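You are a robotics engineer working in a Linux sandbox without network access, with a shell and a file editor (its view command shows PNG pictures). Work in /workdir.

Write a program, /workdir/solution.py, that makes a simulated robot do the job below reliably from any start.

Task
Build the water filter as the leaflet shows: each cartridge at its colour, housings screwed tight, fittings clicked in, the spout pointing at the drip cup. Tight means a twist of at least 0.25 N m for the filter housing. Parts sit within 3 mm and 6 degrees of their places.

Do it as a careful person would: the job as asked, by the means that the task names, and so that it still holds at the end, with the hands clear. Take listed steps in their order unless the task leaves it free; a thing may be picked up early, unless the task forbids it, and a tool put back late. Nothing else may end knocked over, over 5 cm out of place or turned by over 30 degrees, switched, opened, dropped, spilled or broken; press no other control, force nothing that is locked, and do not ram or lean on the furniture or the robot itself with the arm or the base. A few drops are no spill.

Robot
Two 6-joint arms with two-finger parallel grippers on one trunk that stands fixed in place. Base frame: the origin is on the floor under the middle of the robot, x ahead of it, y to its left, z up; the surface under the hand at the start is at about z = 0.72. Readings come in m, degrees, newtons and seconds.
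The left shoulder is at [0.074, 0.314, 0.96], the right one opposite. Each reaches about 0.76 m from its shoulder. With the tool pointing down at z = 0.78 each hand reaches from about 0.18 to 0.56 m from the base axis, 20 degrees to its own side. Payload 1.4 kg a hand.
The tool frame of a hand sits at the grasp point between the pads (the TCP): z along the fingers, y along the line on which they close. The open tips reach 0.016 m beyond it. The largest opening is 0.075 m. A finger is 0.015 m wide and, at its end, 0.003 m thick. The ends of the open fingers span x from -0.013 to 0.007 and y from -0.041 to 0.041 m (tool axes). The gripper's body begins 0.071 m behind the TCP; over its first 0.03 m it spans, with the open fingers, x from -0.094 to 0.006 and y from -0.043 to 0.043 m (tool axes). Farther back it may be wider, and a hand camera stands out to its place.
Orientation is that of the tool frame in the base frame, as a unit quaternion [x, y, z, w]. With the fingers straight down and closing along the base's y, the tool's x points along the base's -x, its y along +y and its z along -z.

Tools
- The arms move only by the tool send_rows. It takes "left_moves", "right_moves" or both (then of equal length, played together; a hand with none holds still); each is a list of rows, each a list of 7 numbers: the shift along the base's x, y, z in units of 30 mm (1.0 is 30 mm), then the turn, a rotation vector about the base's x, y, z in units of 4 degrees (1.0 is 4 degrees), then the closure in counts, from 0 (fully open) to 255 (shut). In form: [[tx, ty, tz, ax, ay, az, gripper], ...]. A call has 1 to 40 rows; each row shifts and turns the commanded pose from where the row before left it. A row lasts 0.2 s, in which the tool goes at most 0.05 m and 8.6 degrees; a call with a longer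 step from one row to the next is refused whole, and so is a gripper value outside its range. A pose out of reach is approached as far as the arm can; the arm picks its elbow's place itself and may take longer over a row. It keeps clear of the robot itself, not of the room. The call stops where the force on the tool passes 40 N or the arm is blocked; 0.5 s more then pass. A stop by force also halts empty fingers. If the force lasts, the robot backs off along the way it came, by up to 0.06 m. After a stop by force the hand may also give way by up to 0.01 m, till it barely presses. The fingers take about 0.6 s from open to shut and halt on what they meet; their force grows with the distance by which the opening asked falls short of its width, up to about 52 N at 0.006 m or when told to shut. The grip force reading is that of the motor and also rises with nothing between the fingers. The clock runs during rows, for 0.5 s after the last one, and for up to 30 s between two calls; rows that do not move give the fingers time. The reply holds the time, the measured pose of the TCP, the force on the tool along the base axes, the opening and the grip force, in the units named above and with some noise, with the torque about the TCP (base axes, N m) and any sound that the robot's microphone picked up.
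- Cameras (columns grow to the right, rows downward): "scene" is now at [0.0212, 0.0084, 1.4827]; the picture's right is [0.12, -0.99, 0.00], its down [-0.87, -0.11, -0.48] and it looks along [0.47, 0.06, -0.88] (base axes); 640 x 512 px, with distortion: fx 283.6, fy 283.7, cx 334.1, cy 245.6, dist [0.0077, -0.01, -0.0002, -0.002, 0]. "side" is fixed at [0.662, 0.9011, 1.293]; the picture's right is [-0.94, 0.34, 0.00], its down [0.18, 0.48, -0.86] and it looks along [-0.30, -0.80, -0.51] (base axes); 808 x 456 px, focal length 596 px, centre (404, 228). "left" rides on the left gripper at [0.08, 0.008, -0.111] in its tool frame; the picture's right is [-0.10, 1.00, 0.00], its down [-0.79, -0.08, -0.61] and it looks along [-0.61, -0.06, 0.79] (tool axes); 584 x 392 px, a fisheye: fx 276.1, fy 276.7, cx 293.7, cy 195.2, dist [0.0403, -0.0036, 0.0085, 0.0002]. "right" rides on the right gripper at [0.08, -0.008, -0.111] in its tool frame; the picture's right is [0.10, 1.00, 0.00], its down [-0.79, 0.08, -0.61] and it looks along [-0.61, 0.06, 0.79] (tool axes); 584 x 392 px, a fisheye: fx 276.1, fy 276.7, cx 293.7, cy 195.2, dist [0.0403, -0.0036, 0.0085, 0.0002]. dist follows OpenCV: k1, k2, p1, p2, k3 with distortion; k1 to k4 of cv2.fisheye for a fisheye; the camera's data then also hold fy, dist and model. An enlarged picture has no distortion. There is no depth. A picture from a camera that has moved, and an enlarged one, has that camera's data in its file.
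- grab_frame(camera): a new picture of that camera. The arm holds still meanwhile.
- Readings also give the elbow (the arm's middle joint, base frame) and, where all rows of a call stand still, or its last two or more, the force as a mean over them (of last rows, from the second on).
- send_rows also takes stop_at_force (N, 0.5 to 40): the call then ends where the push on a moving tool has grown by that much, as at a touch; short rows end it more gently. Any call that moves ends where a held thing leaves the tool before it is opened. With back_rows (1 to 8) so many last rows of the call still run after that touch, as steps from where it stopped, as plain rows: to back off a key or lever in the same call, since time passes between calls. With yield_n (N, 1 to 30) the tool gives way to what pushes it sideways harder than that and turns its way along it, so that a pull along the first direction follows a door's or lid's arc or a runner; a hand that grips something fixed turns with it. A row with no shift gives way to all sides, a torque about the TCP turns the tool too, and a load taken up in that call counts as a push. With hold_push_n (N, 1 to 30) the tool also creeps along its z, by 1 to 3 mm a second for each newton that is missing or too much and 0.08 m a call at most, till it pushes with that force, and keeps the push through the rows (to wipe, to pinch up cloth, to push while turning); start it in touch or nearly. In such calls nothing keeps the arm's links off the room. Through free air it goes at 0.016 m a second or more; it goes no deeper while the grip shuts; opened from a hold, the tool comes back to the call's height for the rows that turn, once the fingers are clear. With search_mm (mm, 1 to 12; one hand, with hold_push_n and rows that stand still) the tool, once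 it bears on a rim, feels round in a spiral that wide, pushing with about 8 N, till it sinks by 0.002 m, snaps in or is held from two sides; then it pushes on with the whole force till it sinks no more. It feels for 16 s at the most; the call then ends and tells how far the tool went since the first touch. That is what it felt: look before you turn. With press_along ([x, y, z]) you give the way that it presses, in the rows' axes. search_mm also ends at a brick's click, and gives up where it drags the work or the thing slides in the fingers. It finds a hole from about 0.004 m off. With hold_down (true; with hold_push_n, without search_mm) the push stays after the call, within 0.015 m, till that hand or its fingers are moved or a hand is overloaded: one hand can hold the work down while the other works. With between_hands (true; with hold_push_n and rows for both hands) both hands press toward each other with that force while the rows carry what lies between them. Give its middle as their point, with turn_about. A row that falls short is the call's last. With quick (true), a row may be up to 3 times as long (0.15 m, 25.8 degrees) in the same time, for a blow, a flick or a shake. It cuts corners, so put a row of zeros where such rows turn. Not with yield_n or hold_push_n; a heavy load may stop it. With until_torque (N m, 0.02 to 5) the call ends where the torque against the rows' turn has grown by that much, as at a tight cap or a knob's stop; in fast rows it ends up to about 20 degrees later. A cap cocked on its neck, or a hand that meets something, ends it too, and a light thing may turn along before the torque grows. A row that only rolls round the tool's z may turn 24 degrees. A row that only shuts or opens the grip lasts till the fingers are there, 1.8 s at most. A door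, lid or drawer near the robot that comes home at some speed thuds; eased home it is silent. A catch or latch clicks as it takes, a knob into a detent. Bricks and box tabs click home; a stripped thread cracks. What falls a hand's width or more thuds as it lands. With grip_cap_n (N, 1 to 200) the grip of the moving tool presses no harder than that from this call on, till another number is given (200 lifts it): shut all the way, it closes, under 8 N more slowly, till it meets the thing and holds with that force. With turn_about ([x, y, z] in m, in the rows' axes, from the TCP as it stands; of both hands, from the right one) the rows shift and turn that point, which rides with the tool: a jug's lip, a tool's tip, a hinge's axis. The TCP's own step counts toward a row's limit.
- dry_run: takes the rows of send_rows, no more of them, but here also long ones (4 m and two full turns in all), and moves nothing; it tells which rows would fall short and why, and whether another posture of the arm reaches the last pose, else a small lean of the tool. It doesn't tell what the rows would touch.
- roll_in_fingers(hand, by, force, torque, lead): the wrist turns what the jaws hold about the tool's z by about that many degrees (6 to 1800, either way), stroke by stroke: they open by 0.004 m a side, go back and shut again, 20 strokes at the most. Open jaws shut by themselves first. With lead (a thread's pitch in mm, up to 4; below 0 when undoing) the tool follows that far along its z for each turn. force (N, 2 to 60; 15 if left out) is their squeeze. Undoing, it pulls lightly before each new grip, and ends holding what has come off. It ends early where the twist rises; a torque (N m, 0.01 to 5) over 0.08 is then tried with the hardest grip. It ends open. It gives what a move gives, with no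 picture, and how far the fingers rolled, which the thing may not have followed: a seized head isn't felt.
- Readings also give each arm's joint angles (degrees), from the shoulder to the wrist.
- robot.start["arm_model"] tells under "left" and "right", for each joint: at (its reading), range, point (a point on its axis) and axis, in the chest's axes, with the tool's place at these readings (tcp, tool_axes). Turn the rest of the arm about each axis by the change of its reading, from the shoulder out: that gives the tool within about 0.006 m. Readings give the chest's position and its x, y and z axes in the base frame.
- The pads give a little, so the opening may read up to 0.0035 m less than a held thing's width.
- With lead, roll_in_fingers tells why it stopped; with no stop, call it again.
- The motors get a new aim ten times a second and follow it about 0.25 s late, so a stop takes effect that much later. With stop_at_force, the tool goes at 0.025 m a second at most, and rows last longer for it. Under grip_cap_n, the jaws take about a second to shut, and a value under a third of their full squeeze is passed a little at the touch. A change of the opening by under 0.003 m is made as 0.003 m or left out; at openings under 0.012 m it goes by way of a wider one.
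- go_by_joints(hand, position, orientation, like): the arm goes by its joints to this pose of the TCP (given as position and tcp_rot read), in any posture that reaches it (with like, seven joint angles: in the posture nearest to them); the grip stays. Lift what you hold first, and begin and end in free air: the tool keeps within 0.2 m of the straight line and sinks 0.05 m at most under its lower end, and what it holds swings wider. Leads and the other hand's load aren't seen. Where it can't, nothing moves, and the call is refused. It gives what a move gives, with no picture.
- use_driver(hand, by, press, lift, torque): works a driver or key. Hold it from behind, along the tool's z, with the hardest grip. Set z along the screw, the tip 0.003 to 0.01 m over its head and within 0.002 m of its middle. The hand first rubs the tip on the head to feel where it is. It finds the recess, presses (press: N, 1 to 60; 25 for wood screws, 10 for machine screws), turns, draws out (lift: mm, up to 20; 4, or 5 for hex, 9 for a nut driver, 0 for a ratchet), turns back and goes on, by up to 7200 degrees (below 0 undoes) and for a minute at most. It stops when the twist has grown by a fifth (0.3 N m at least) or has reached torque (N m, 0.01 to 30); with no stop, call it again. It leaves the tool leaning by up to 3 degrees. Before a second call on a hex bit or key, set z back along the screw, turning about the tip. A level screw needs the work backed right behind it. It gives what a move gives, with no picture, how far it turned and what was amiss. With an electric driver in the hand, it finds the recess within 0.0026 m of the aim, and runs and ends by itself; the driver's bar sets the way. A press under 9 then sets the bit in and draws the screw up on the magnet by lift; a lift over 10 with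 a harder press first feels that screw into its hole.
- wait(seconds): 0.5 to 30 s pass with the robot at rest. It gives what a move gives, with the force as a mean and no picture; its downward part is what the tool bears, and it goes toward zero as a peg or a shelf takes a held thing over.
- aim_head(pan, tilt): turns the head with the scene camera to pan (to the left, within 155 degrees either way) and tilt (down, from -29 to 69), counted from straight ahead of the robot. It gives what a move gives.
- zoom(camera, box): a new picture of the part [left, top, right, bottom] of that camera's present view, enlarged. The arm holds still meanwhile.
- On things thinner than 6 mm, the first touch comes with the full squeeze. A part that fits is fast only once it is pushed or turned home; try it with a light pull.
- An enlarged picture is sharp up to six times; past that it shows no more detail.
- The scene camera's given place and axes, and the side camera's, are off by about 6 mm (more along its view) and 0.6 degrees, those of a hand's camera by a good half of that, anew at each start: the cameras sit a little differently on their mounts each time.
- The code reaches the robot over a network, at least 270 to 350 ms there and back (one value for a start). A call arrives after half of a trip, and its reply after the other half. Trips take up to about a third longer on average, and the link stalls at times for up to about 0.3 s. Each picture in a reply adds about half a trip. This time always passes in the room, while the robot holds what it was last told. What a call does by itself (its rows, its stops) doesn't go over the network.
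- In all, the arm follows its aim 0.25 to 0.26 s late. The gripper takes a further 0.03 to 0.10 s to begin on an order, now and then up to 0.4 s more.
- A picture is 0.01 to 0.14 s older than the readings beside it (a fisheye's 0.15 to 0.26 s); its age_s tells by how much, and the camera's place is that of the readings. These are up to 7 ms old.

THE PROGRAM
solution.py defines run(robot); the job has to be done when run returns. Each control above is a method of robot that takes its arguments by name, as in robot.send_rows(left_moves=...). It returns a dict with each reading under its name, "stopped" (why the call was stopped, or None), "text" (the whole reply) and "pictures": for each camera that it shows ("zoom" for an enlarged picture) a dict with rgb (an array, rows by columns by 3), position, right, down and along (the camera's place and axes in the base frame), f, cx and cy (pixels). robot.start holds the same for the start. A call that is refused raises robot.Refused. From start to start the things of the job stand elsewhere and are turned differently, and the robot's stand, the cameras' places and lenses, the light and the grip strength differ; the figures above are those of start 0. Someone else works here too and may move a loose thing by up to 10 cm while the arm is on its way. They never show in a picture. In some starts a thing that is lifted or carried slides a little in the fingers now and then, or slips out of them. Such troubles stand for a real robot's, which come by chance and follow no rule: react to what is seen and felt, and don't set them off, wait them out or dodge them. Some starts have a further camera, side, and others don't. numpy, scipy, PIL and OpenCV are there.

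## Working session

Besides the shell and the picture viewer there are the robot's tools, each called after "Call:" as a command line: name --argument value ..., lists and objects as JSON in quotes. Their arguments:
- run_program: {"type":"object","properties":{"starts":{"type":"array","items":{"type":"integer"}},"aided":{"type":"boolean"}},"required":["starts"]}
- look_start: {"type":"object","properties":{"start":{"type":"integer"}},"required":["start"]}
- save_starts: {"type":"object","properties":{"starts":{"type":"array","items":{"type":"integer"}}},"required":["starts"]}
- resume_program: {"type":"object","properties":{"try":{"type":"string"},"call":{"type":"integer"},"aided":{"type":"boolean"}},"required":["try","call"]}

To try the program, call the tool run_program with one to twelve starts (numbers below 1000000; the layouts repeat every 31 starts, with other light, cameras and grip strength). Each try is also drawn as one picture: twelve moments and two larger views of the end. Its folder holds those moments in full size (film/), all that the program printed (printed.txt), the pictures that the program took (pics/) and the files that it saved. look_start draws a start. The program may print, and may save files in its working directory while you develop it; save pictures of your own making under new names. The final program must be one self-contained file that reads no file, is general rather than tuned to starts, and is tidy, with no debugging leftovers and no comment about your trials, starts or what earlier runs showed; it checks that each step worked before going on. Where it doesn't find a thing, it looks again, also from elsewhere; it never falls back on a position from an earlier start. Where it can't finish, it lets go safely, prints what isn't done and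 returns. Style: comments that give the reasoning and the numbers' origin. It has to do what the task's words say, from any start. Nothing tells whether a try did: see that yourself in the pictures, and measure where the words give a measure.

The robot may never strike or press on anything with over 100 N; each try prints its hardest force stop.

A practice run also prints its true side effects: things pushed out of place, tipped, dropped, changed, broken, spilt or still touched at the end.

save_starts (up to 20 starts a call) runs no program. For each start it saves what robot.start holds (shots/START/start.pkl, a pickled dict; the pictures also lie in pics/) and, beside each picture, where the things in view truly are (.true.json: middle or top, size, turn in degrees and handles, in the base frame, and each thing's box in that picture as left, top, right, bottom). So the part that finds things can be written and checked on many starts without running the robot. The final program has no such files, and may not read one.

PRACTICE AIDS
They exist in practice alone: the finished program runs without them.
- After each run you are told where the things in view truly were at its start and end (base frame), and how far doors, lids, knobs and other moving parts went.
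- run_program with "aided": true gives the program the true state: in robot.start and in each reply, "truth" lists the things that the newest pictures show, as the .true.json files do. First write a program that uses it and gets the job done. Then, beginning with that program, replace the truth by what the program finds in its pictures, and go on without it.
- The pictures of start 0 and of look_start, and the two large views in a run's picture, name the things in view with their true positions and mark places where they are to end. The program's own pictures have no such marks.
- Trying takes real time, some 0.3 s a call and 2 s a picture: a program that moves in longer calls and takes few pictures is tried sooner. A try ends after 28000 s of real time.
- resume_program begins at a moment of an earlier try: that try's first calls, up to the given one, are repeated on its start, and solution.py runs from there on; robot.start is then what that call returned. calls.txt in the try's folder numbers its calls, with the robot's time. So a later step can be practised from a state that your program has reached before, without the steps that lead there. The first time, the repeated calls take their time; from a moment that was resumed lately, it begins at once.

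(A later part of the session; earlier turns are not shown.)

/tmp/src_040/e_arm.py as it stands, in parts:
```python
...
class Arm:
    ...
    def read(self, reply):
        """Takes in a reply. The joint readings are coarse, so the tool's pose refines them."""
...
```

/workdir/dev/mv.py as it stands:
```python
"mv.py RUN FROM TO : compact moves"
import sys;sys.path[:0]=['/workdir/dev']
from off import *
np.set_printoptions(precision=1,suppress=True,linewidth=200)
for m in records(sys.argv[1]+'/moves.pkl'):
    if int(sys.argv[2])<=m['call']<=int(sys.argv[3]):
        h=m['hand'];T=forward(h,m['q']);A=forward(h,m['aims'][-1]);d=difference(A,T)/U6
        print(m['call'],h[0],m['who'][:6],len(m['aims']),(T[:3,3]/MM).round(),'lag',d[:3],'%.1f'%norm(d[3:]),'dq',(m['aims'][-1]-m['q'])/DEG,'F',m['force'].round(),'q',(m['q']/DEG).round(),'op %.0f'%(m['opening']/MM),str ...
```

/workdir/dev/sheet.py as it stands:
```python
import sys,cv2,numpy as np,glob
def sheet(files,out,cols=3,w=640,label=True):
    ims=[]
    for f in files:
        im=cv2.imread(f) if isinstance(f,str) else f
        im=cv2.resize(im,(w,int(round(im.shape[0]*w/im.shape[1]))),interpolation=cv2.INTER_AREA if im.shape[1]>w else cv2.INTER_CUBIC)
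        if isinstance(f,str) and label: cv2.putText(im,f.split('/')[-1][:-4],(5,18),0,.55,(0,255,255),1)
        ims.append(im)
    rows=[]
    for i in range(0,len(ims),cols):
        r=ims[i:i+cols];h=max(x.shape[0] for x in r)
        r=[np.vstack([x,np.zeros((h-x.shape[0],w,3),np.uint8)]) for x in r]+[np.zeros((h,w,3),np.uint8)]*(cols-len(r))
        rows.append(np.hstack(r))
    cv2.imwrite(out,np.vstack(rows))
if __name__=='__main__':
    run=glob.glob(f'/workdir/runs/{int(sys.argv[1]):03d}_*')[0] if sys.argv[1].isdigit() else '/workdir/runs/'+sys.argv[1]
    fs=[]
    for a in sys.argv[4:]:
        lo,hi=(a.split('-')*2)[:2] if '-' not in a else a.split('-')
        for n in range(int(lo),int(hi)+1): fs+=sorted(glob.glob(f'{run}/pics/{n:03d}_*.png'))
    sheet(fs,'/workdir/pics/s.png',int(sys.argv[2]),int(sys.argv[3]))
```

```bash
cd /workdir; grep -A32 "def press_ring" /tmp/src_035/k_job.py; for s in 8 42 43; do echo == $s; grep -E "TROUBLE|PLAN seal|seated seal|press" runs/035_start$s/notes.txt | cut -c1-120 | awk '{ $2=""; print }' | head -16; done; ./n 040_start20 79 95 | cut -c1-140; ./n 040_start54 79 96 | cut -c1-140;  ./n 040_start21 184 195 | cut -c1-140
```

```text
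    def press_ring(self, seat):
        """Pushes a wedged ring down by its high side. The fingertip lands on the collar's rim, slides
        off its edge and follows the wall (radius 23 mm) down."""
        def goal(radius, up):
            T = seat.place @ grip
            return shifted(T, T[:3, 1] * np.sign(T[:3, 1] @ high) * (radius * MM - opening / 2) + Z * (up - 4.5) * MM)

        ring, opening = seat.thing, 0.056
        high, ring.T = unit(ring.T[:3, 2] * [-1, -1, 0]), seat.place
        grips = np.array([turn @ grip.T for grip in low_grips(0, 0, 4.5, 0) for turn in RING.turns])
        costs = {arm: self.world.stance_costs(arm, seat.place @ grips, opening + 4 * MM, 40 * MM, True)
                 + 3 * np.abs(np.cross((seat.place @ grips)[:, :3, 1], high)[:, 2]) for arm in self.arms.values()}
        arm = min(costs, key=lambda arm: costs[arm].min())
        grip = grips[np.argmin(costs[arm])]
        self.hover(arm, seat.place @ grip, 40 * MM, opening)
        self.see_holder(arm, self.frame(arm, ring, disc_round(ring.centre, 0.08)), self.base)
        self.settle(arm, goal(22, 29), TIP, 1.5 * MM)
        done(arm.shake([goal(*point) for point in polyline(24, (22, 29), (22, 16), (25, 13), (23, 8), (23, 4))]))
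        self.rise_clear(arm)
        return arm

    def install(self, seat):
        thing, fitting = seat.thing, seat.kind in (KNOB, NIPPLE, SPOUT)
        if thing and thing.kind is RING and norm((thing.T - seat.place)[:2, 3]) < 4 * MM:
            arm = self.press_ring(seat)
        else:
            arm = self.fetch(seat)
            thing = seat.thing = arm.held
            self.set_on(arm, seat)
            if fitting:
                self.click(arm)
                seat.placed = seat.done = True      # it must not be pulled at again, however it looks
            self.let_go(arm)
== 8
#76  PLAN seal ring 0.75 right 1 0 True [ 0.47 -0.03 0.77]
#97  seated seal ring 0.9 101 [-0.98 -0.25 7.22] [14.8 -1.48] 0.19
#97  TROUBLE advance it does not sit as it should
#105  seated seal ring 0.91 46 [-0.54 1.19 -0.26] [0.11 1.55] -0.0
#105  PLAN seal ring 0.74 left 9 0 True [0.47 0.15 0.77]
#125  seated seal ring 1.0 59 [ 0.47 -0.75 -1.05] [-0.72 1. ] 0.01
#125  PLAN seal ring 0.82 left 10 0 True [0.47 0.06 0.77]
#146  seated seal ring 0.94 50 [-0.13 -0.89 -0.68] [ 0.09 -0.06] 0.0
#722  TROUBLE advance it does not click in
#765  TROUBLE advance it does not click in
#767  TROUBLE advance it can't be put there with this grip
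#774  TROUBLE advance no grip serves
#774  TROUBLE advance no grip serves
#774  TROUBLE advance no grip serves
#774  TROUBLE advance no grip serves
#774  TROUBLE advance no grip serves
== 42
#76  PLAN seal ring 0.64 right 9 34 True [ 0.49 -0.07 0.77]
#98  seated seal ring 0.95 59 [ 0.47 -0.39 -0.07] [ 0.01 -0.49] 0.0
#98  PLAN seal ring 0.72 left 10 35 True [0.49 0.1 0.77]
#119  seated seal ring 0.47 38 [-0.04 -0.61 -0.74] [-1.83 4.85] -0.02
#121  seated seal ring 0.97 29 [-0.71 0.3 -1.56] [-0.4 1.8] -0.0
#121  PLAN seal ring 0.7 right 10 35 True [0.49 0.02 0.77]
#135  TROUBLE advance stopped in row 6 (right hand): the held thing left the tool; the commanded pose is now the mea
#141  PLAN seal ring 0.88 right 14 12 True [0.49 0.02 0.77]
#159  seated seal ring 0.85 87 [-0.53 1.01 10.47] [-17.09 6.93] 1.11
#159  TROUBLE advance it does not sit as it should
#166  seated seal ring 0.87 95 [ 0.44 0.78 10.05] [-14.25 5.73] 0.75
#166  TROUBLE advance it does not sit as it should
#173  seated seal ring 0.89 93 [ 0.42 0.75 10.05] [-14.35 5.74] 0.76
#173  TROUBLE advance it does not sit as it should
#182  seated seal ring 0.92 95 [ 0.41 0.71 10.07] [-14.36 5.82] 0.77
#182  TROUBLE advance it does not sit as it should
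== 43
#82  PLAN seal ring 0.67 right 9 35 True [ 0.47 -0.1 0.77]
#103  seated seal ring 0.95 58 [-0.46 0.51 -0.71] [0.76 0.64] -0.0
#103  PLAN seal ring 0.76 right 9 0 True [0.46 0.07 0.77]
#123  seated seal ring 0.91 88 [-0.61 -0.18 8.91] [13.79 -3.88] 0.49
#123  TROUBLE advance it does not sit as it should
#131  seated seal ring 0.95 110 [-0.42 -1.21 8.78] [-7.89 10.62] 0.75
#131  TROUBLE advance it does not sit as it should
#141  seated seal ring 0.96 46 [-0.13 -0.99 -1.37] [-0.09 0.12] 0.0
#141  PLAN seal ring 0.81 right 9 35 True [ 0.47 -0.02 0.77]
#160  seated seal ring 0.88 104 [ 0. -0.43 10.03] [11.04 8.65] -0.84
#160  TROUBLE advance it does not sit as it should
#170  seated seal ring 0.96 116 [ 0.41 -0.29 10.36] [-10.41 13.23] 1.25
#170  TROUBLE advance it does not sit as it should
#177  seated seal ring 0.92 53 [-0.1 0.47 -0.31] [-0.28 -0.1 ] -0.0
#323  TROUBLE advance seen from close by, that grip has no room
#676  TROUBLE advance it does not sit as it should
#79 CHECKPOINT order_seats cpu 79
#79 CHECKPOINT install seal ring 88 cpu 79
#79 target True [0.5 0 0.8] 47 32
#79 PLAN seal ring 0.77 left 9 0
#82 loose 1.00 n 111 [-1.1 0.1 0.9 -0.2 0.3 0] 1.0 []
#83 land [0.6 0.5 -1.2]
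#84 down [-1.4 0.8 -0.7]
#85 down [-0.7 0.9 -0.4]
#86 grip 2.8 22.9 [-0.6 0.8 -0.3 0.2 0 -0.1]
#88 held 1.00 n 90 [-0.3 0.5 -0.1 -0.8 0.5 0]
#91 held 1.00 n 90 [0.1 0.1 -0.2 0 0.1 0]
#92 base 0.79 n 87 [0.8 1.2 0.2 0.3 -0.1 -0.1]
#93 REPLY stopped in row 9 (left hand): the held thing left the tool
#94 TROUBLE advance stopped in row 9 (left hand): the held thing left the tool
#79 CHECKPOINT order_seats cpu 84
#79 CHECKPOINT install seal ring -88 cpu 84
#79 target True [0.5 0.1 0.8] 48 29
#79 PLAN seal ring 0.72 right 9 34
#84 loose 1.00 n 93 [0.3 -0.6 0.3 0 0.3 0] 1.0 []
#85 land [0 0.5 0]
#86 down [-0.9 -1.9 -0.8]
#87 down [0.7 -0.8 0.6]
#88 grip 2.7 59.8 [0.9 -0.9 0.3 0 0 -0.1]
#90 held 1.00 n 85 [1.5 -1.2 0 -0.2 0.4 -0.1]
#92 held 1.00 n 86 [0 0 0 -0.1 -0.1 0]
#93 base 0.83 n 167 [0.6 0.1 -0.4 0 -0.1 0]
#94 REPLY stopped in row 6 (right hand): the held thing left the tool
#95 TROUBLE advance stopped in row 6 (right hand): the held thing left the tool
#184 base 0.90 n 207 [0 0 0.1 0 0 0]
#184 seated seal ring 0.96 51 [0.7 0.5 -0.9] [-0.5 -0.1] -0.0
#184 CHECKPOINT install seal ring 0 cpu 87
#184 target True [0.5 0 0.8] 48 34
#184 PLAN seal ring 0.66 left 10 35
#189 loose 1.00 n 99 [-0.7 -0.5 0.3 0.1 0.4 0] 1.0 []
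#190 land [-0.7 1.5 -2.2]
#191 down [-0.7 -0.9 0.7]
#192 grip 3.3 21.0 [-0.6 -0.9 0.7 0 0.2 -0.1]
#193 REPLY stopped in row 6 (left hand): the held thing left the tool
#194 TROUBLE advance stopped in row 6 (left hand): the held thing left the tool
```

```bash
cd /workdir; cat dev/fits.py; python3 - <<'E'
import cv2,numpy as np,glob
ims=[]
for r,c in (('040_start26',144),('040_start73',101),('040_start21',238),('040_start21',101),('040_start26',140),('040_start73',97)):
    f=sorted(glob.glob('runs/%s/pics/*zoom.png'%r))
    g='runs/%s/fits/%04d.jpg'%(r,c)
    ims.append(cv2.resize(cv2.imread(g),(520,520)))
cv2.imwrite('pics/s.png',np.vstack([np.hstack(ims[:3]),np.hstack(ims[3:])]))
E
grep -h "left the tool" runs/03[45]_*/notes.txt runs/040_*/notes.txt | grep -c TROUBLE; for f in runs/03[45]_*/notes.txt runs/040_*/notes.txt; do awk -v f=${f:5:11} '/PLAN/{k=$4" "$5" "$(NF-1)} /TROUBLE.*left the tool/{ if (!(k ~ /seal ring (18|19|2[0-9])/)) s=s" | "$1" "k} END{if(s) print f,s}' $f; done
```

```text
import sys,glob;sys.path[:0]=['/workdir/dev']
from sheet import *
run=sorted(glob.glob('/workdir/runs/'+sys.argv[1]+'*'))[0];fs=sorted(glob.glob(run+'/fits/*.jpg'))
sel=[f for f in fs if any(int(a.split('-')[0])<=int(f[-8:-4])<=int(a.split('-')[-1]) for a in sys.argv[4:])] if len(sys.argv)>4 else fs
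sheet(sel,'/workdir/pics/s.png',int(sys.argv[2]),int(sys.argv[3]))
35
034_start3/  | #100 seal ring 0.17
035_start40  | #90 seal ring -0.14
035_start42  | #135 seal ring 0.02
035_start6/  | #595 drip grid 0.09
040_start20  | #94 seal ring 9
040_start21  | #194 seal ring 10 | #714 housing 1.07 32
040_start54  | #95 seal ring 9
```

View /workdir/pics/s.png

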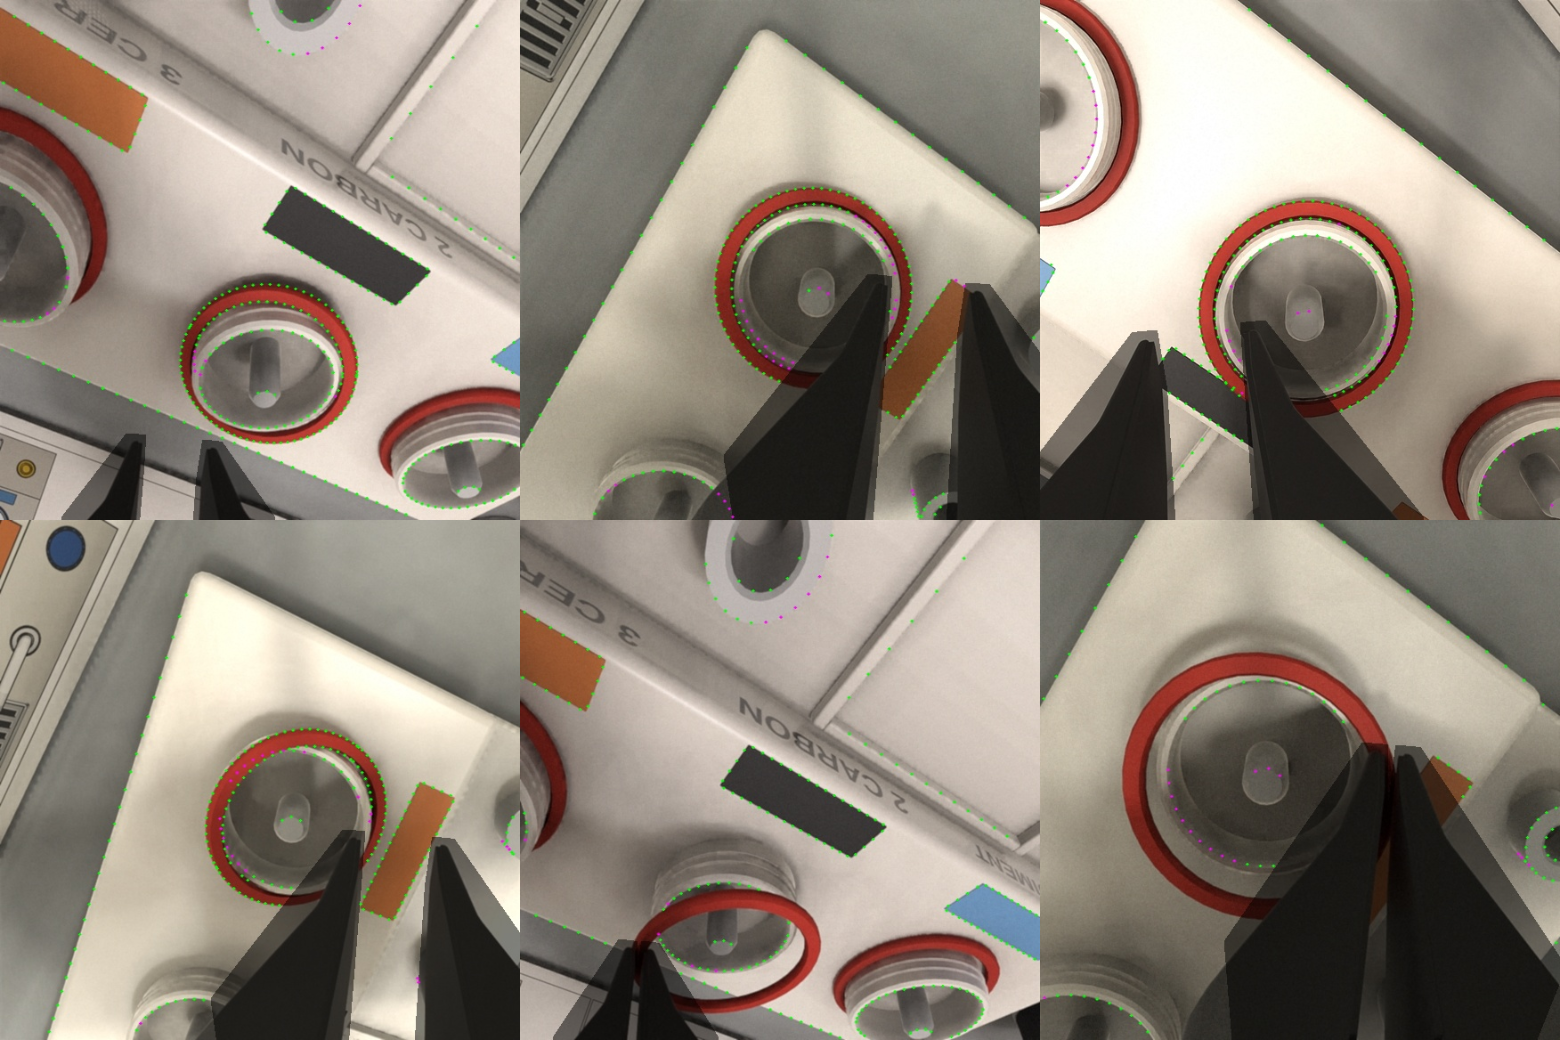

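```bash
cd /workdir; for s in 21 22 24 25 39 48 47 74; do echo == $s; grep -E "TROUBLE" runs/040_start$s/notes.txt | cut -c1-100 | awk '{ $2="";$3="";$4=""; print }' | uniq -c | awk '{printf "%s; ", $0} END {print ""}' | sed 's/  */ /g' | cut -c1-900; done; ./n 040_start25 640 700 'land|down|held' | cut -c1-130 | tail -22; echo;  ./n 040_start48 715 790 'land|down|held' | cut -c1-130 | tail -32
```

```text
== 21
 1 #101 it does not sit as it should; 1 #110 stopped in row 5 (right hand): the held thing left the tool; the commanded; 1 #119 it is not where it was; 1 #128 it is not where it was; 1 #142 stopped in row 5 (right hand): the held thing left the tool; the commanded; 1 #194 stopped in row 6 (left hand): the held thing left the tool; the commanded; 1 #238 it does not sit as it should; 1 #248 stopped in row 7 (left hand): the held thing left the tool; the commanded; 1 #261 stopped in row 5 (left hand): the held thing left the tool; the commanded; 1 #277 the fingers did not close on it; 1 #294 stopped in row 5 (left hand): the held thing left the tool; the commanded; 1 #310 stopped in row 5 (right hand): the held thing left the tool; the commanded; 1 #714 stopped in row 10 (left hand): the held thing left the tool; the commande; 1 #914 something is in the way; 
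== 22
 1 #131 it is not seen in the fingers; 1 #190 it is not seen in the fingers; 1 #614 something is in the way; 
== 24
 1 #118 the pose is out of reach; 1 #156 it is not seen in the fingers; 
== 25
 1 #135 something is in the way; 9 #686 no grip serves for the knob; 
== 39
 1 #108 it is not seen in the fingers; 1 #204 it is not seen in the fingers; 1 #359 it is not where it was; 
== 48
 1 #164 it is not seen in the fingers; 1 #195 something is in the way; 1 #260 something is in the way; 9 #779 no grip serves for the knob; 
== 47
 1 #606 no free way; 1 #674 something is in the way; 1 #778 it does not click in; 1 #783 it is not where it was; 1 #867 the spout is not found; 1 #951 the spout is not found; 1 #1035 the spout is not found; 1 #1119 the spout is not found; 1 #1203 the spout is not found; 1 #1287 the spout is not found; 1 #1371 the spout is not found; 
== 74
 1 #600 it does not sit as it should; 1 #775 it does not click in; 1 #780 it is not where it was; 1 #858 the spout is not found; 1 #939 the spout is not found; 1 #1020 the spout is not found; 1 #1101 the spout is not found; 1 #1185 the spout is not found; 1 #1266 the spout is not found; 1 #1350 the spout is not found; 
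#686 seated inlet nipple 1.0 54 [-0.1 0.4 0.5] [-1.1 2.7] 0.03
#686 CHECKPOINT install knob 112 cpu 116
#686 target True [0.4 -0.1 0.8] 0 12
#686 TROUBLE advance no grip serves for the knob
#686 target True [0.4 -0.1 0.8] 0 12
#686 TROUBLE advance no grip serves for the knob
#686 target True [0.4 -0.1 0.8] 0 12
#686 TROUBLE advance no grip serves for the knob
#686 target True [0.4 -0.1 0.8] 0 12
#686 TROUBLE advance no grip serves for the knob
#686 target True [0.4 -0.1 0.8] 0 12
#686 TROUBLE advance no grip serves for the knob
#686 target True [0.4 -0.1 0.8] 0 12
#686 TROUBLE advance no grip serves for the knob
#686 target True [0.4 -0.1 0.8] 0 12
#686 TROUBLE advance no grip serves for the knob
#686 target True [0.4 -0.1 0.8] 0 12
#686 TROUBLE advance no grip serves for the knob
#686 target True [0.4 -0.1 0.8] 0 12
#686 TROUBLE advance no grip serves for the knob
#686 CHECKPOINT <lambda> cpu 117
#688 END cpu 117

#764 base 0.92 n 86 [0.2 1.1 -0.9 0.4 0 0.1]
#767 base 0.82 n 72 [1.1 0.7 0 0.1 -0.1 0]
#768 at [5.3 -6 13.4] [-1.1 1] [0 0 3.4]
#769 at [-1.6 1.6 7.3] [-0.8 0.9] [-2.3 -1.8 1.1]
#770 at [-1.7 1.5 7.3] [-0.7 1] [-2.3 -1.8 1.1]
#772 push 8 [-1.5 -1.6 7.1] False None
#773 push 14 [-4.2 -3.6 14.3] False None
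#774 REPLY stopped in row 9 (right hand): the arm was blocked
#775 push 20 [1.6 1.1 -2.3] True stopped in row 9 (right hand): the arm was blocked
#779 base 0.80 n 66 [-1.6 -0.3 -0.1 -0.1 0.3 0]
#779 seated inlet nipple 1.0 53 [1.3 -0.7 0.1] [1 -0.6] 0.01
#779 CHECKPOINT install knob 112 cpu 136
#779 target True [0.4 -0.2 0.8] 0 11
#779 TROUBLE advance no grip serves for the knob
#779 target True [0.4 -0.2 0.8] 0 11
#779 TROUBLE advance no grip serves for the knob
#779 target True [0.4 -0.2 0.8] 0 11
#779 TROUBLE advance no grip serves for the knob
#779 target True [0.4 -0.2 0.8] 0 11
#779 TROUBLE advance no grip serves for the knob
#779 target True [0.4 -0.2 0.8] 0 11
#779 TROUBLE advance no grip serves for the knob
#779 target True [0.4 -0.2 0.8] 0 11
#779 TROUBLE advance no grip serves for the knob
#779 target True [0.4 -0.2 0.8] 0 11
#779 TROUBLE advance no grip serves for the knob
#779 target True [0.4 -0.2 0.8] 0 11
#779 TROUBLE advance no grip serves for the knob
#779 target True [0.4 -0.2 0.8] 0 11
#779 TROUBLE advance no grip serves for the knob
#779 CHECKPOINT <lambda> cpu 137
#781 END cpu 137
```

```bash
cd /workdir; for s in 47 74; do n=$(grep "CHECKPOINT install spout" runs/040_start$s/notes.txt | head -1 | cut -d' ' -f1 | tr -d '#'); ./n 040_start$s $n $((n+110)) | cut -c1-140 | head -48; echo; done
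```

```text
#731 base 1.00 n 41 [-0.7 0.2 -0.6 0.1 0 -0.2]
#731 seated knob 0.97 63 [1.9 0 0] [-1.9 -0.7] -0.01
#731 CHECKPOINT install spout 45 cpu 134
#731 stops spout 12 7.96 5 13
#731 target False [0.4 -0.2 0.7] 41 19
#731 PLAN spout 0.71 right 209 0
#736 block 0.99 n 120 [-0.4 -1.1 1 0 -0.1 -0.2]
#736 loose 0.92 n 84 [0.2 0.1 -0.1 -0.2 -0.4 0.6] 1.0 []
#737 land [0 -0.6 0.3]
#738 down [1.5 -0.7 -0.1]
#739 down [0.8 -0.7 -0.3]
#740 grip 8.8 46.8 [0.9 -0.7 -0.3 0.1 0.1 -0.1]
#741 held 0.91 n 48 [0.3 -7.3 -6.6 0.7 0.3 -0.6]
#744 stops spout 12 5.75 13 -9999
#744 target True [0.5 0.1 0.8] 32 19
#744 PLAN spout 4.25 right 269 0
#748 block 0.93 n 176 [2.8 -1.7 -0.2 -0.2 0.1 0.9]
#748 loose 0.77 n 155 [-0.2 -0.2 -0.1 1.1 -0.1 -0.2] 1.0 []
#749 land [-0.2 0.6 -1]
#750 down [1.5 1 0.1]
#751 down [0.1 0.1 -1.2]
#752 grip 8.4 48.8 [0.1 0.2 -1 0 0.2 -0.1]
#754 held 0.88 n 128 [2.3 -3.6 -3.8 -1.6 -1.1 -0.3]
#757 held 0.99 n 110 [0.2 -1.8 1.9 -0.3 0 0.5]
#758 base 0.90 n 169 [2.5 2.5 1 0.1 -0.4 0.2]
#759 land [-3 -2.3 -7]
#760 land [-2.5 -2.2 -7.9]
#761 land [-0.8 -2.6 3.3]
#763 land [2.4 2.6 4.4]
#764 held 0.98 n 110 [0.2 0.3 0 0.3 -0.1 0]
#765 base 0.90 n 175 [-0.4 -1.1 -0.5 -0.1 0 0]
#766 at [-4.9 3.4 15.1] [1.2 -0.8] [14 10.6 2]
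#767 held 1.02 n 96 [-0.1 -0.2 -0.2 -0.1 0 0]
#767 at [-4.8 3.4 14.9] [1 -0.8] [14 10.6 2]
#768 at [-2.3 1.8 14.1] [1.5 -0.8] [3.8 2.7 0.5]
#769 held 0.95 n 99 [0.9 2.7 -0.2 1.8 -0.6 -0.1]
#769 at [-5.2 1.9 13.9] [3.4 -1] [3.8 2.7 0.5]
#771 push 8 [1.6 1.4 7.8] False None
#772 push 14 [3.8 3 14.6] False None
#773 push 20 [-0.5 -1.1 19.5] False None
#774 REPLY stopped in row 9 (right hand): the arm was blocked
#775 push 25 [-4.4 -3.3 0] False stopped in row 9 (right hand): the arm was blocked
#778 TROUBLE advance it does not click in
#778 target True [0.5 0.1 0.8] 26 21
#778 PLAN spout 2.06 left 254 0
#783 base 0.74 n 203 [-0.9 -0.3 0 0 -0.1 -0.2]
#783 loose 0.40 n 189 [-1.1 0 -0.5 -1.5 -3.8 -16.1] 1.0 []
#783 TROUBLE advance it is not where it was

#735 base 0.82 n 68 [1.4 0.7 -0.7 0 0 -0.6]
#735 seated inlet nipple 1.0 56 [0 0 0.5] [1.8 -0.6] 0.01
#735 CHECKPOINT install spout 45 cpu 122
#735 stops spout 12 9.9 11 13
#735 target False [0.4 -0.3 0.7] 35 13
#735 PLAN spout 0.8 right 219 0
#739 block 0.99 n 165 [-0.2 0.2 -0.5 0.1 0.1 0]
#739 loose 0.79 n 95 [-0.1 0.3 -0.2 -0.1 0.2 -1.9] 1.0 []
#740 land [0.3 0.7 1.1]
#741 down [-0.5 -0.5 0.1]
#742 grip 8.7 50.4 [-0.1 -0.5 0.1 -0.1 0.1 -0.2]
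#743 held 0.74 n 80 [4.3 -8 0.7 0.1 -2.8 -1.7]
#746 stops spout 12 7.6 13 -9999
#746 target True [0.6 0 0.8] 25 13
#746 PLAN spout 6.1 right 289 0
#750 block 0.98 n 126 [2.3 -2.8 0.8 -0.1 0 -0.4]
#750 loose 0.63 n 178 [0.1 0.3 -0.2 -0.3 -0.9 -5.3] 1.0 []
#751 land [0.7 0.3 0.4]
#752 down [0.5 0.8 1]
#753 grip 8.6 50.1 [0.6 0.8 1 0.1 -0.4 -0.1]
#755 held 0.92 n 125 [0.1 -1.2 0.2 -2.1 0.5 0.2]
#758 held 0.96 n 125 [-0.3 1.5 -1.3 -1.4 0.8 -1.1]
#759 base 0.89 n 148 [-0.7 -1.1 0.3 -0.2 -0.2 0.1]
#760 land [1.1 -0.7 -1.2]
#761 held 0.94 n 126 [-0.1 0.3 -0.2 0.2 0 0]
#762 base 0.91 n 145 [-0.7 1 0 0.1 0 0.1]
#763 at [-2.3 3.9 15.2] [0.7 -0.9] [5.5 0.8 0.5]
#764 held 1.03 n 117 [-1 1 -1.3 -1.1 0.7 -0.7]
#764 at [-3.3 3 13.9] [-0.4 -0.2] [5.5 0.8 0.5]
#765 at [1.2 0.2 14.3] [0.7 -0.7] [5.8 1 1]
#766 held 0.99 n 123 [0.1 -0.9 0.3 -0.5 0 0]
#766 at [2.1 0.2 14.6] [0.2 -0.8] [5.8 1 1]
#768 push 8 [-8.6 -1.8 6.1] False None
#769 push 14 [-4.3 -1.6 13.4] False None
#770 push 20 [-4.5 -0.8 20] False None
#771 REPLY stopped in row 9 (right hand): the arm was blocked
#772 push 25 [5.7 0.9 0.9] False stopped in row 9 (right hand): the arm was blocked
#775 TROUBLE advance it does not click in
#775 target True [0.5 0 0.8] 12 17
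#775 PLAN spout 2.22 left 284 0
#780 base 0.90 n 173 [0.8 -0.8 0.1 -0.1 -0.1 -0.2]
#780 loose 0.27 n 205 [0.5 0.3 -0.2 0 3 3] 1.0 []
#780 TROUBLE advance it is not where it was
```

```bash
cd /workdir; python3 - <<'E'
import cv2,numpy as np,glob
ims=[]
for r,cs in (('040_start47',(741,765,769,783)),('040_start74',(743,762,766,780))):
    for c in cs: ims.append(cv2.resize(cv2.imread('runs/%s/fits/%04d.jpg'%(r,c)),(480,480)))
cv2.imwrite('pics/s.png',np.vstack([np.hstack(ims[:4]),np.hstack(ims[4:])]))
E
python3 dev/mv.py 040_start47 758 778;python3 dev/mv.py 040_start74 760 775; ls runs/040_start47/film
```

```text
759 r shake 10 [508. 107. 890.] lag [2.7 1.2 8.7] 1.2 dq [-0.2 -0.5 -0.6 -0.1  0.4 -0.2] F [-5. -3. -2.] q [ 38.  60. -48.  44.  22. -28.] op 8 
760 r shake 10 [509. 107. 889.] lag [ 2.7  2.1 13.4] 1.8 dq [-0.  -1.3  0.2 -0.7  0.   0. ] F [ 5.  3. -1.] q [ 38.  60. -49.  44.  23. -29.] op 8 
761 r shake 10 [510. 105. 900.] lag [2.4 4.  5.4] 1.4 dq [ 0.2 -0.3 -0.1 -1.1  0.  -0. ] F [11.  8.  1.] q [ 38.  59. -49.  44.  23. -29.] op 8 
763 r shake 10 [512. 110. 901.] lag [0.7 0.4 3. ] 0.6 dq [-0.  -0.5  0.5 -0.5  0.1 -0. ] F [1. 0. 0.] q [ 38.  59. -49.  43.  22. -29.] op 8 
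766 r shake 22 [513. 109. 883.] lag [-1.  -0.5 -0.1] 0.4 dq [ 0.   0.2 -0.6  0.8  0.  -0.1] F [14. 11.  2.] q [ 38.  59. -44.  38.  22. -29.] op 8 
768 r shake 30 [511. 107. 882.] lag [-3.  -1.7  0.7] 0.7 dq [ 0.1 -0.3  0.   1.  -0.1 -0.1] F [4. 3. 0.] q [ 38.  57. -40.  36.  23. -29.] op 8 
770 r shake 11 [515. 113. 883.] lag [-2.5 -3.6 -8.6] 1.5 dq [-0.1  0.6  0.1  0.8 -0.  -0.2] F [13.  9.  4.] q [ 38.  61. -49.  41.  22. -29.] op 8 
771 r exert 9 [514. 112. 880.] lag [-13.5 -16.3 -45.2] 7.2 dq [-0.1  3.2  1.3  2.7 -0.9 -0.3] F [2. 1. 8.] q [ 39.  61. -48.  41.  21. -28.] op 8 
772 r exert 9 [513. 113. 877.] lag [-28.8 -34.  -82.8] 14.1 dq [-0.1  6.2  1.9  5.9 -2.6 -0.3] F [ 4.  3. 15.] q [ 39.  60. -46.  39.  21. -28.] op 8 
773 r exert 9 [513. 114. 874.] lag [ -47.3  -53.5 -116.8] 20.6 dq [-0.1  8.3  4.2  7.8 -4.  -0.4] F [-0. -1. 20.] q [ 39.  60. -45.  38.  21. -27.] op 9 
775 r exert 9 [517. 134. 881.] lag [ -69.2  -89.6 -154.1] 31.5 dq [-0.6 11.1  4.  15.8 -6.8 -0.7] F [-4. -3.  0.] q [ 39.  59. -42.  30.  23. -26.] op 9  the arm was blocked
776 r relax 2 [518. 134. 882.] lag [1.  1.8 5.8] 0.8 dq [ 0.  -0.4 -0.2 -0.2  0.1 -0. ] F [6. 5. 1.] q [ 39.  59. -42.  30.  23. -26.] op 9 
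777 r grip 1 [517. 134. 882.] lag [1.8 1.2 6. ] 0.8 dq [-0.  -0.3 -0.3 -0.2  0.1  0.1] F [4. 2. 0.] q [ 39.  59. -42.  30.  23. -26.] op 24 
778 r shake 16 [516. 132. 926.] lag [1.2 1.1 9.1] 0.9 dq [ 0.  -0.2 -1.2  0.6 -0.  -0. ] F [-1. -1. -2.] q [ 39.  59. -52.  41.  22. -26.] op 24 
760 r shake 11 [540.  23. 883.] lag [0.8 0.2 3.6] 0.7 dq [-0.1 -0.1 -0.4  0.3  0.3 -0.4] F [ 1.  0. -1.] q [ 22.  59. -39.  42.  56. -54.] op 8 
763 r shake 22 [540.  26. 871.] lag [-0.8 -1.2 -2.7] 0.6 dq [-0.   0.2  0.1  0.3 -0.2 -0.1] F [6. 1. 0.] q [ 22.  60. -37.  39.  57. -54.] op 8 
765 r shake 30 [537.  20. 871.] lag [-0.4 -1.1 -1.9] 0.4 dq [-0.   0.2 -0.1  0.5 -0.2 -0.3] F [6. 1. 1.] q [ 22.  58. -34.  37.  58. -55.] op 8 
767 r shake 11 [542.  24. 871.] lag [ -2.   -1.8 -11.3] 1.7 dq [ 0.1  0.8  0.2  0.4 -1.  -0. ] F [9. 2. 1.] q [ 22.  59. -34.  35.  59. -55.] op 8 
768 r exert 9 [543.  22. 868.] lag [ -9.1 -14.  -46.2] 7.5 dq [ 0.1  3.   1.3  2.2 -4.8 -0.7] F [-9. -2.  6.] q [ 21.  59. -34.  35.  59. -55.] op 8 
769 r exert 9 [544.  22. 867.] lag [-19.9 -29.6 -84. ] 13.7 dq [-0.1  5.4  2.7  3.8 -8.6 -1.5] F [-4. -2. 13.] q [ 21.  59. -34.  34.  58. -54.] op 8 
770 r exert 9 [546.  22. 865.] lag [ -34.6  -46.  -118.8] 19.9 dq [ -0.1   7.4   4.6   5.  -12.5  -2. ] F [-4. -1. 20.] q [ 21.  59. -34.  33.  58. -52.] op 9 
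772 r exert 9 [543.  30. 871.] lag [ -43.5  -68.  -153.9] 27.9 dq [ -0.3   9.7   5.1   8.1 -19.1  -3.3] F [6. 1. 1.] q [ 22.  59. -33.  31.  61. -50.] op 8  the arm was blocked
773 r relax 2 [544.  30. 871.] lag [1.3 0.  3.2] 0.6 dq [-0.1 -0.2 -0.1 -0.1  0.2 -0.2] F [ 2. -0. -0.] q [ 22.  59. -33.  31.  61. -50.] op 8 
774 r grip 1 [544.  30. 871.] lag [1.4 0.1 3.2] 0.6 dq [-0.1 -0.2 -0.2 -0.1  0.2 -0.1] F [ 3.  1. -1.] q [ 22.  59. -33.  31.  61. -50.] op 24 
775 r shake 16 [546.  29. 923.] lag [-0.4 -0.4  0.6] 0.1 dq [-0.  -0.4  0.7 -0.5 -0.1  0.1] F [9. 1. 0.] q [ 21.  57. -42.  41.  61. -50.] op 24 
00_0s.png
01_55s.png
02_113s.png
03_265s.png
04_420s.png
05_654s.png
06_892s.png
07_1109s.png
08_1367s.png
09_1872s.png
10_2324s.png
11_2816s.png
```

View /workdir/pics/s.png

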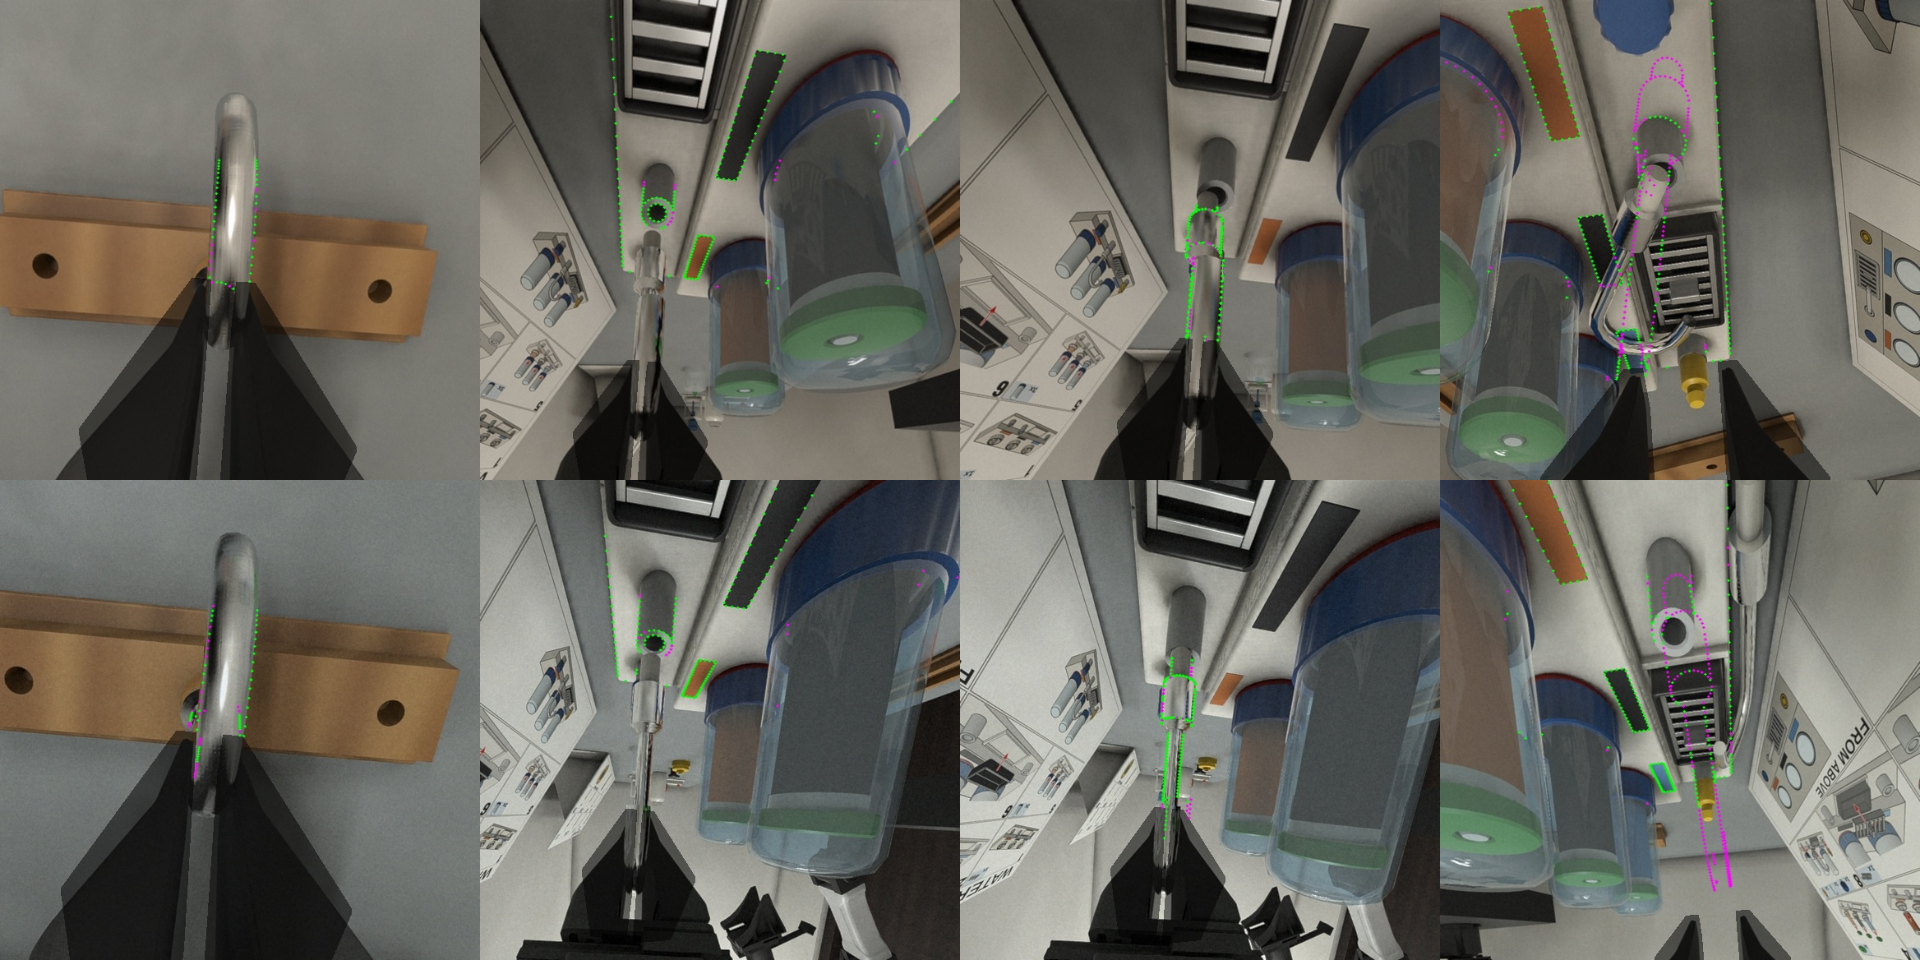

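```bash
cd /workdir; python3 - <<'E'
import glob,re
for f in sorted(glob.glob('runs/03[345]_start*/notes.txt')+glob.glob('runs/040_start*/notes.txt')):
    L=open(f).read().splitlines()
    cur=None;out={};
    for l in L:
        w=l.split()
        if len(w)<3: continue
        if w[2]=='CHECKPOINT': cur=' '.join(w[4:-3]) if w[3]=='install' else None
        if cur in('spout','knob','inlet nipple'):
            o=out.setdefault(cur,[])
            if w[2]=='at': o.append('%.0f'%float(re.findall(r'\[([^\]]*)\]',l)[0].split()[2]))
            if w[2]=='push' and ('True' in l or 'blocked' in l): o.append('P%s%s'%(w[3],'!' if 'True' in l else 'X')+('b' if 'blocked' in l else ''))
            if w[2]=='TROUBLE': o.append('T')
    if out: print(f[5:16],' | '.join(k[0]+': '+' '.join(v) for k,v in out.items()))
E
grep -n -A22 "^def spout_shape" src/d_shapes.py | cut -d- -f2-; grep -n "STEM\b.*=\|SOCKET" src/d_shapes.py | head
```

```text
033_start0/ i: T T T 6 6 P20Xb T T T T T T
033_start13 i: 7 7 T -4 -4 T 1 1 T T T T T T T
034_start0/ i: T 13 10 10 P20Xb | k: 6 6 P20Xb | s: 12 13
034_start1/ i: 13 10 10 P20Xb | k: T 6 6 | s: 8 8
034_start11 i: 4 5 | k: T T T T T T T T T
034_start12 k: T 8 9 10 10 | i: 13 14 14 14 11 11 13 8 8 P20Xb T 10 10 P20Xb | s: 9 10 T T T T T
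034_start13 i: 4 4 P20Xb | k: 6 6 | s: 8 7
034_start2/ i: 14 8 8 P26Xb | k: 10 10 | s: 23 23 23 11 10
034_start9/ k: 13 13 13 13 13 13 13 13 13 13 13 13 T 13 13 13 13 13 13 13 13 12 12 13 13 T 14 14 14 13 14 13 14 14 14 14 13 14 T 13 13 13 13 13 13 13 13 13 14 13 13 T 14 14 14 14 12 12 12 12 14 14 14 14 T
035_start10 i: 13 12 5 6 P25! | k: T T 4 4 P20! | s: 10 10 P20!
035_start14 i: 14 10 11 8 8 P20! | k: 11 11 6 6 P20! | s: 10 15 9 9 P14!
035_start18 i: 14 8 8 P20! | k: 13 12 6 6 P8! | s: 9 9 P20!
035_start40 k: 13 5 6 P14! | i: 7 7 P25! | s: 9 9 P30Xb P34Xb P37Xb T 15 15 15 15 15 15 10 10 7 13 15 15 14 14 P30Xb P34Xb P37Xb T 15 14 15 15 15 15 15 15 14 14 9 9 8 7 P14!
035_start43 k: 13 8 8 P20! | i: 4 4 P25! | s: 22 22 23 22 24 T T T T T T T T T
035_start5/ i: 14 7 8 P20Xb P25Xb P30Xb P34Xb P37Xb T 14 9 9 P20! | k: T 7 7 P20! | s: 10 10 P14!
035_start50 i: 5 5 P25! | k: 13 10 10 P14! | s: 9 10 P14!
035_start6/ i: 6 6 P20!b | k: 14 8 8 P20! | s: 9 10 P14!
035_start7/ i: 14 8 8 P20Xb P25!b | k: 11 11 10 11 6 5 P20! | s: 8 8 P14!
035_start8/ i: 13 12 4 4 P25! | k: 4 9 4 4 P25Xb P30Xb P34Xb P37Xb T 4 10 5 5 P25Xb P30Xb P34Xb T T T T T T T T
040_start21 i: 13 13 6 6 P20! | k: T 14 10 10 P8! | s: 9 10 P14!
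040_start22 i: 13 7 7 P20! | k: 14 14 11 11 8 8 P20! | s: 8 13 8 9 P14!
040_start24 i: 13 13 10 10 P25! | k: 4 4 P20!b | s: 9 9 P14!
040_start25 i: 14 6 6 P25! | k: T T T T T T T T T
040_start39 i: 8 9 P20!b | k: 14 10 10 P20! | s: 10 14 6 6 P14!
040_start47 k: T 14 14 7 7 P25!b T 13 10 11 9 9 P14! | s: 15 15 14 14 P25Xb T T T T T T T T T
040_start48 i: 13 7 7 P20!b | k: T T T T T T T T T
040_start74 k: 6 6 P20! | i: 13 12 13 12 13 12 7 7 P25! | s: 15 14 14 15 P25Xb T T T T T T T T T
144:def spout_shape():
    """The outlet lies along x."""
    s = Shape(2)
    stem(s, 6.15, SPOUT_STEM)
    bend = [(28.4 - 28.4 * np.cos(a), 0, 85 + 28.4 * np.sin(a)) for a in np.linspace(0, np.pi, 13)]
    path = [(0, 0, 28)] + bend + [(56.8, 0, 70)]
    for p, q in zip(path, path[1:]):
        s.flank(p, q, 4.7, 4.7, ANY)
    s.rim(9.7, 22.6, (0.7, 0.7), (1, 0), ANY, ANY, (-1, 0))
    s.flank((0, 0, 1), (0, 0, 21), 9.7, 9.7, ANY)
    s.rim(9.7, 0, (0, -1), (1, 0), ANY, NONE, (-1, 1))
    s.drum(9.7, 0, 22.6, METAL)
    s.drum(4.7, 22.6, 88, METAL)
    s.drum(4.7, 70, 88, METAL, at=(56.8, 0))
    for p in bend[1::2]:
        s.box(np.subtract(p, 3.5), np.add(p, 3.5), METAL)
    s.clarity = 0.85
    return s.close()


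def block_shape():
    s = Shape(4)
    for k in (1, -1):
9:SOCKET_Y, SHELF, FRAME_X, FRAME_Y, FRAME_TOP = -49.9, 13.5, -37, -50.55, 18.6
10:SOCKETS = {"nipple": (-112, 32.05, 5.25), "spout": (45, 44.05, 6.25), "knob": (112, 32.05, 5.25)}  # x, top, bore
11:STEM, SPOUT_STEM, CAP_TOP, PIN_TOP, BLOCK_TOP, RACK_TOP = 14, 18.2, 105, 115, 23.1, 12
23:    for x, top, bore in SOCKETS.values():
24:        s.top_rim(bore, top - 1, -1, BRIGHT, BRIGHT, (x, SOCKET_Y))
25:        s.top_rim(10.9, top, 1, ANY, BRIGHT, (x, SOCKET_Y))
26:        s.flank((x, SOCKET_Y, SHELF + 3), (x, SOCKET_Y, top), 10.9, 10.9, DARK)
27:        s.drum(10.9, SHELF, top - 1, at=(x, SOCKET_Y))
```

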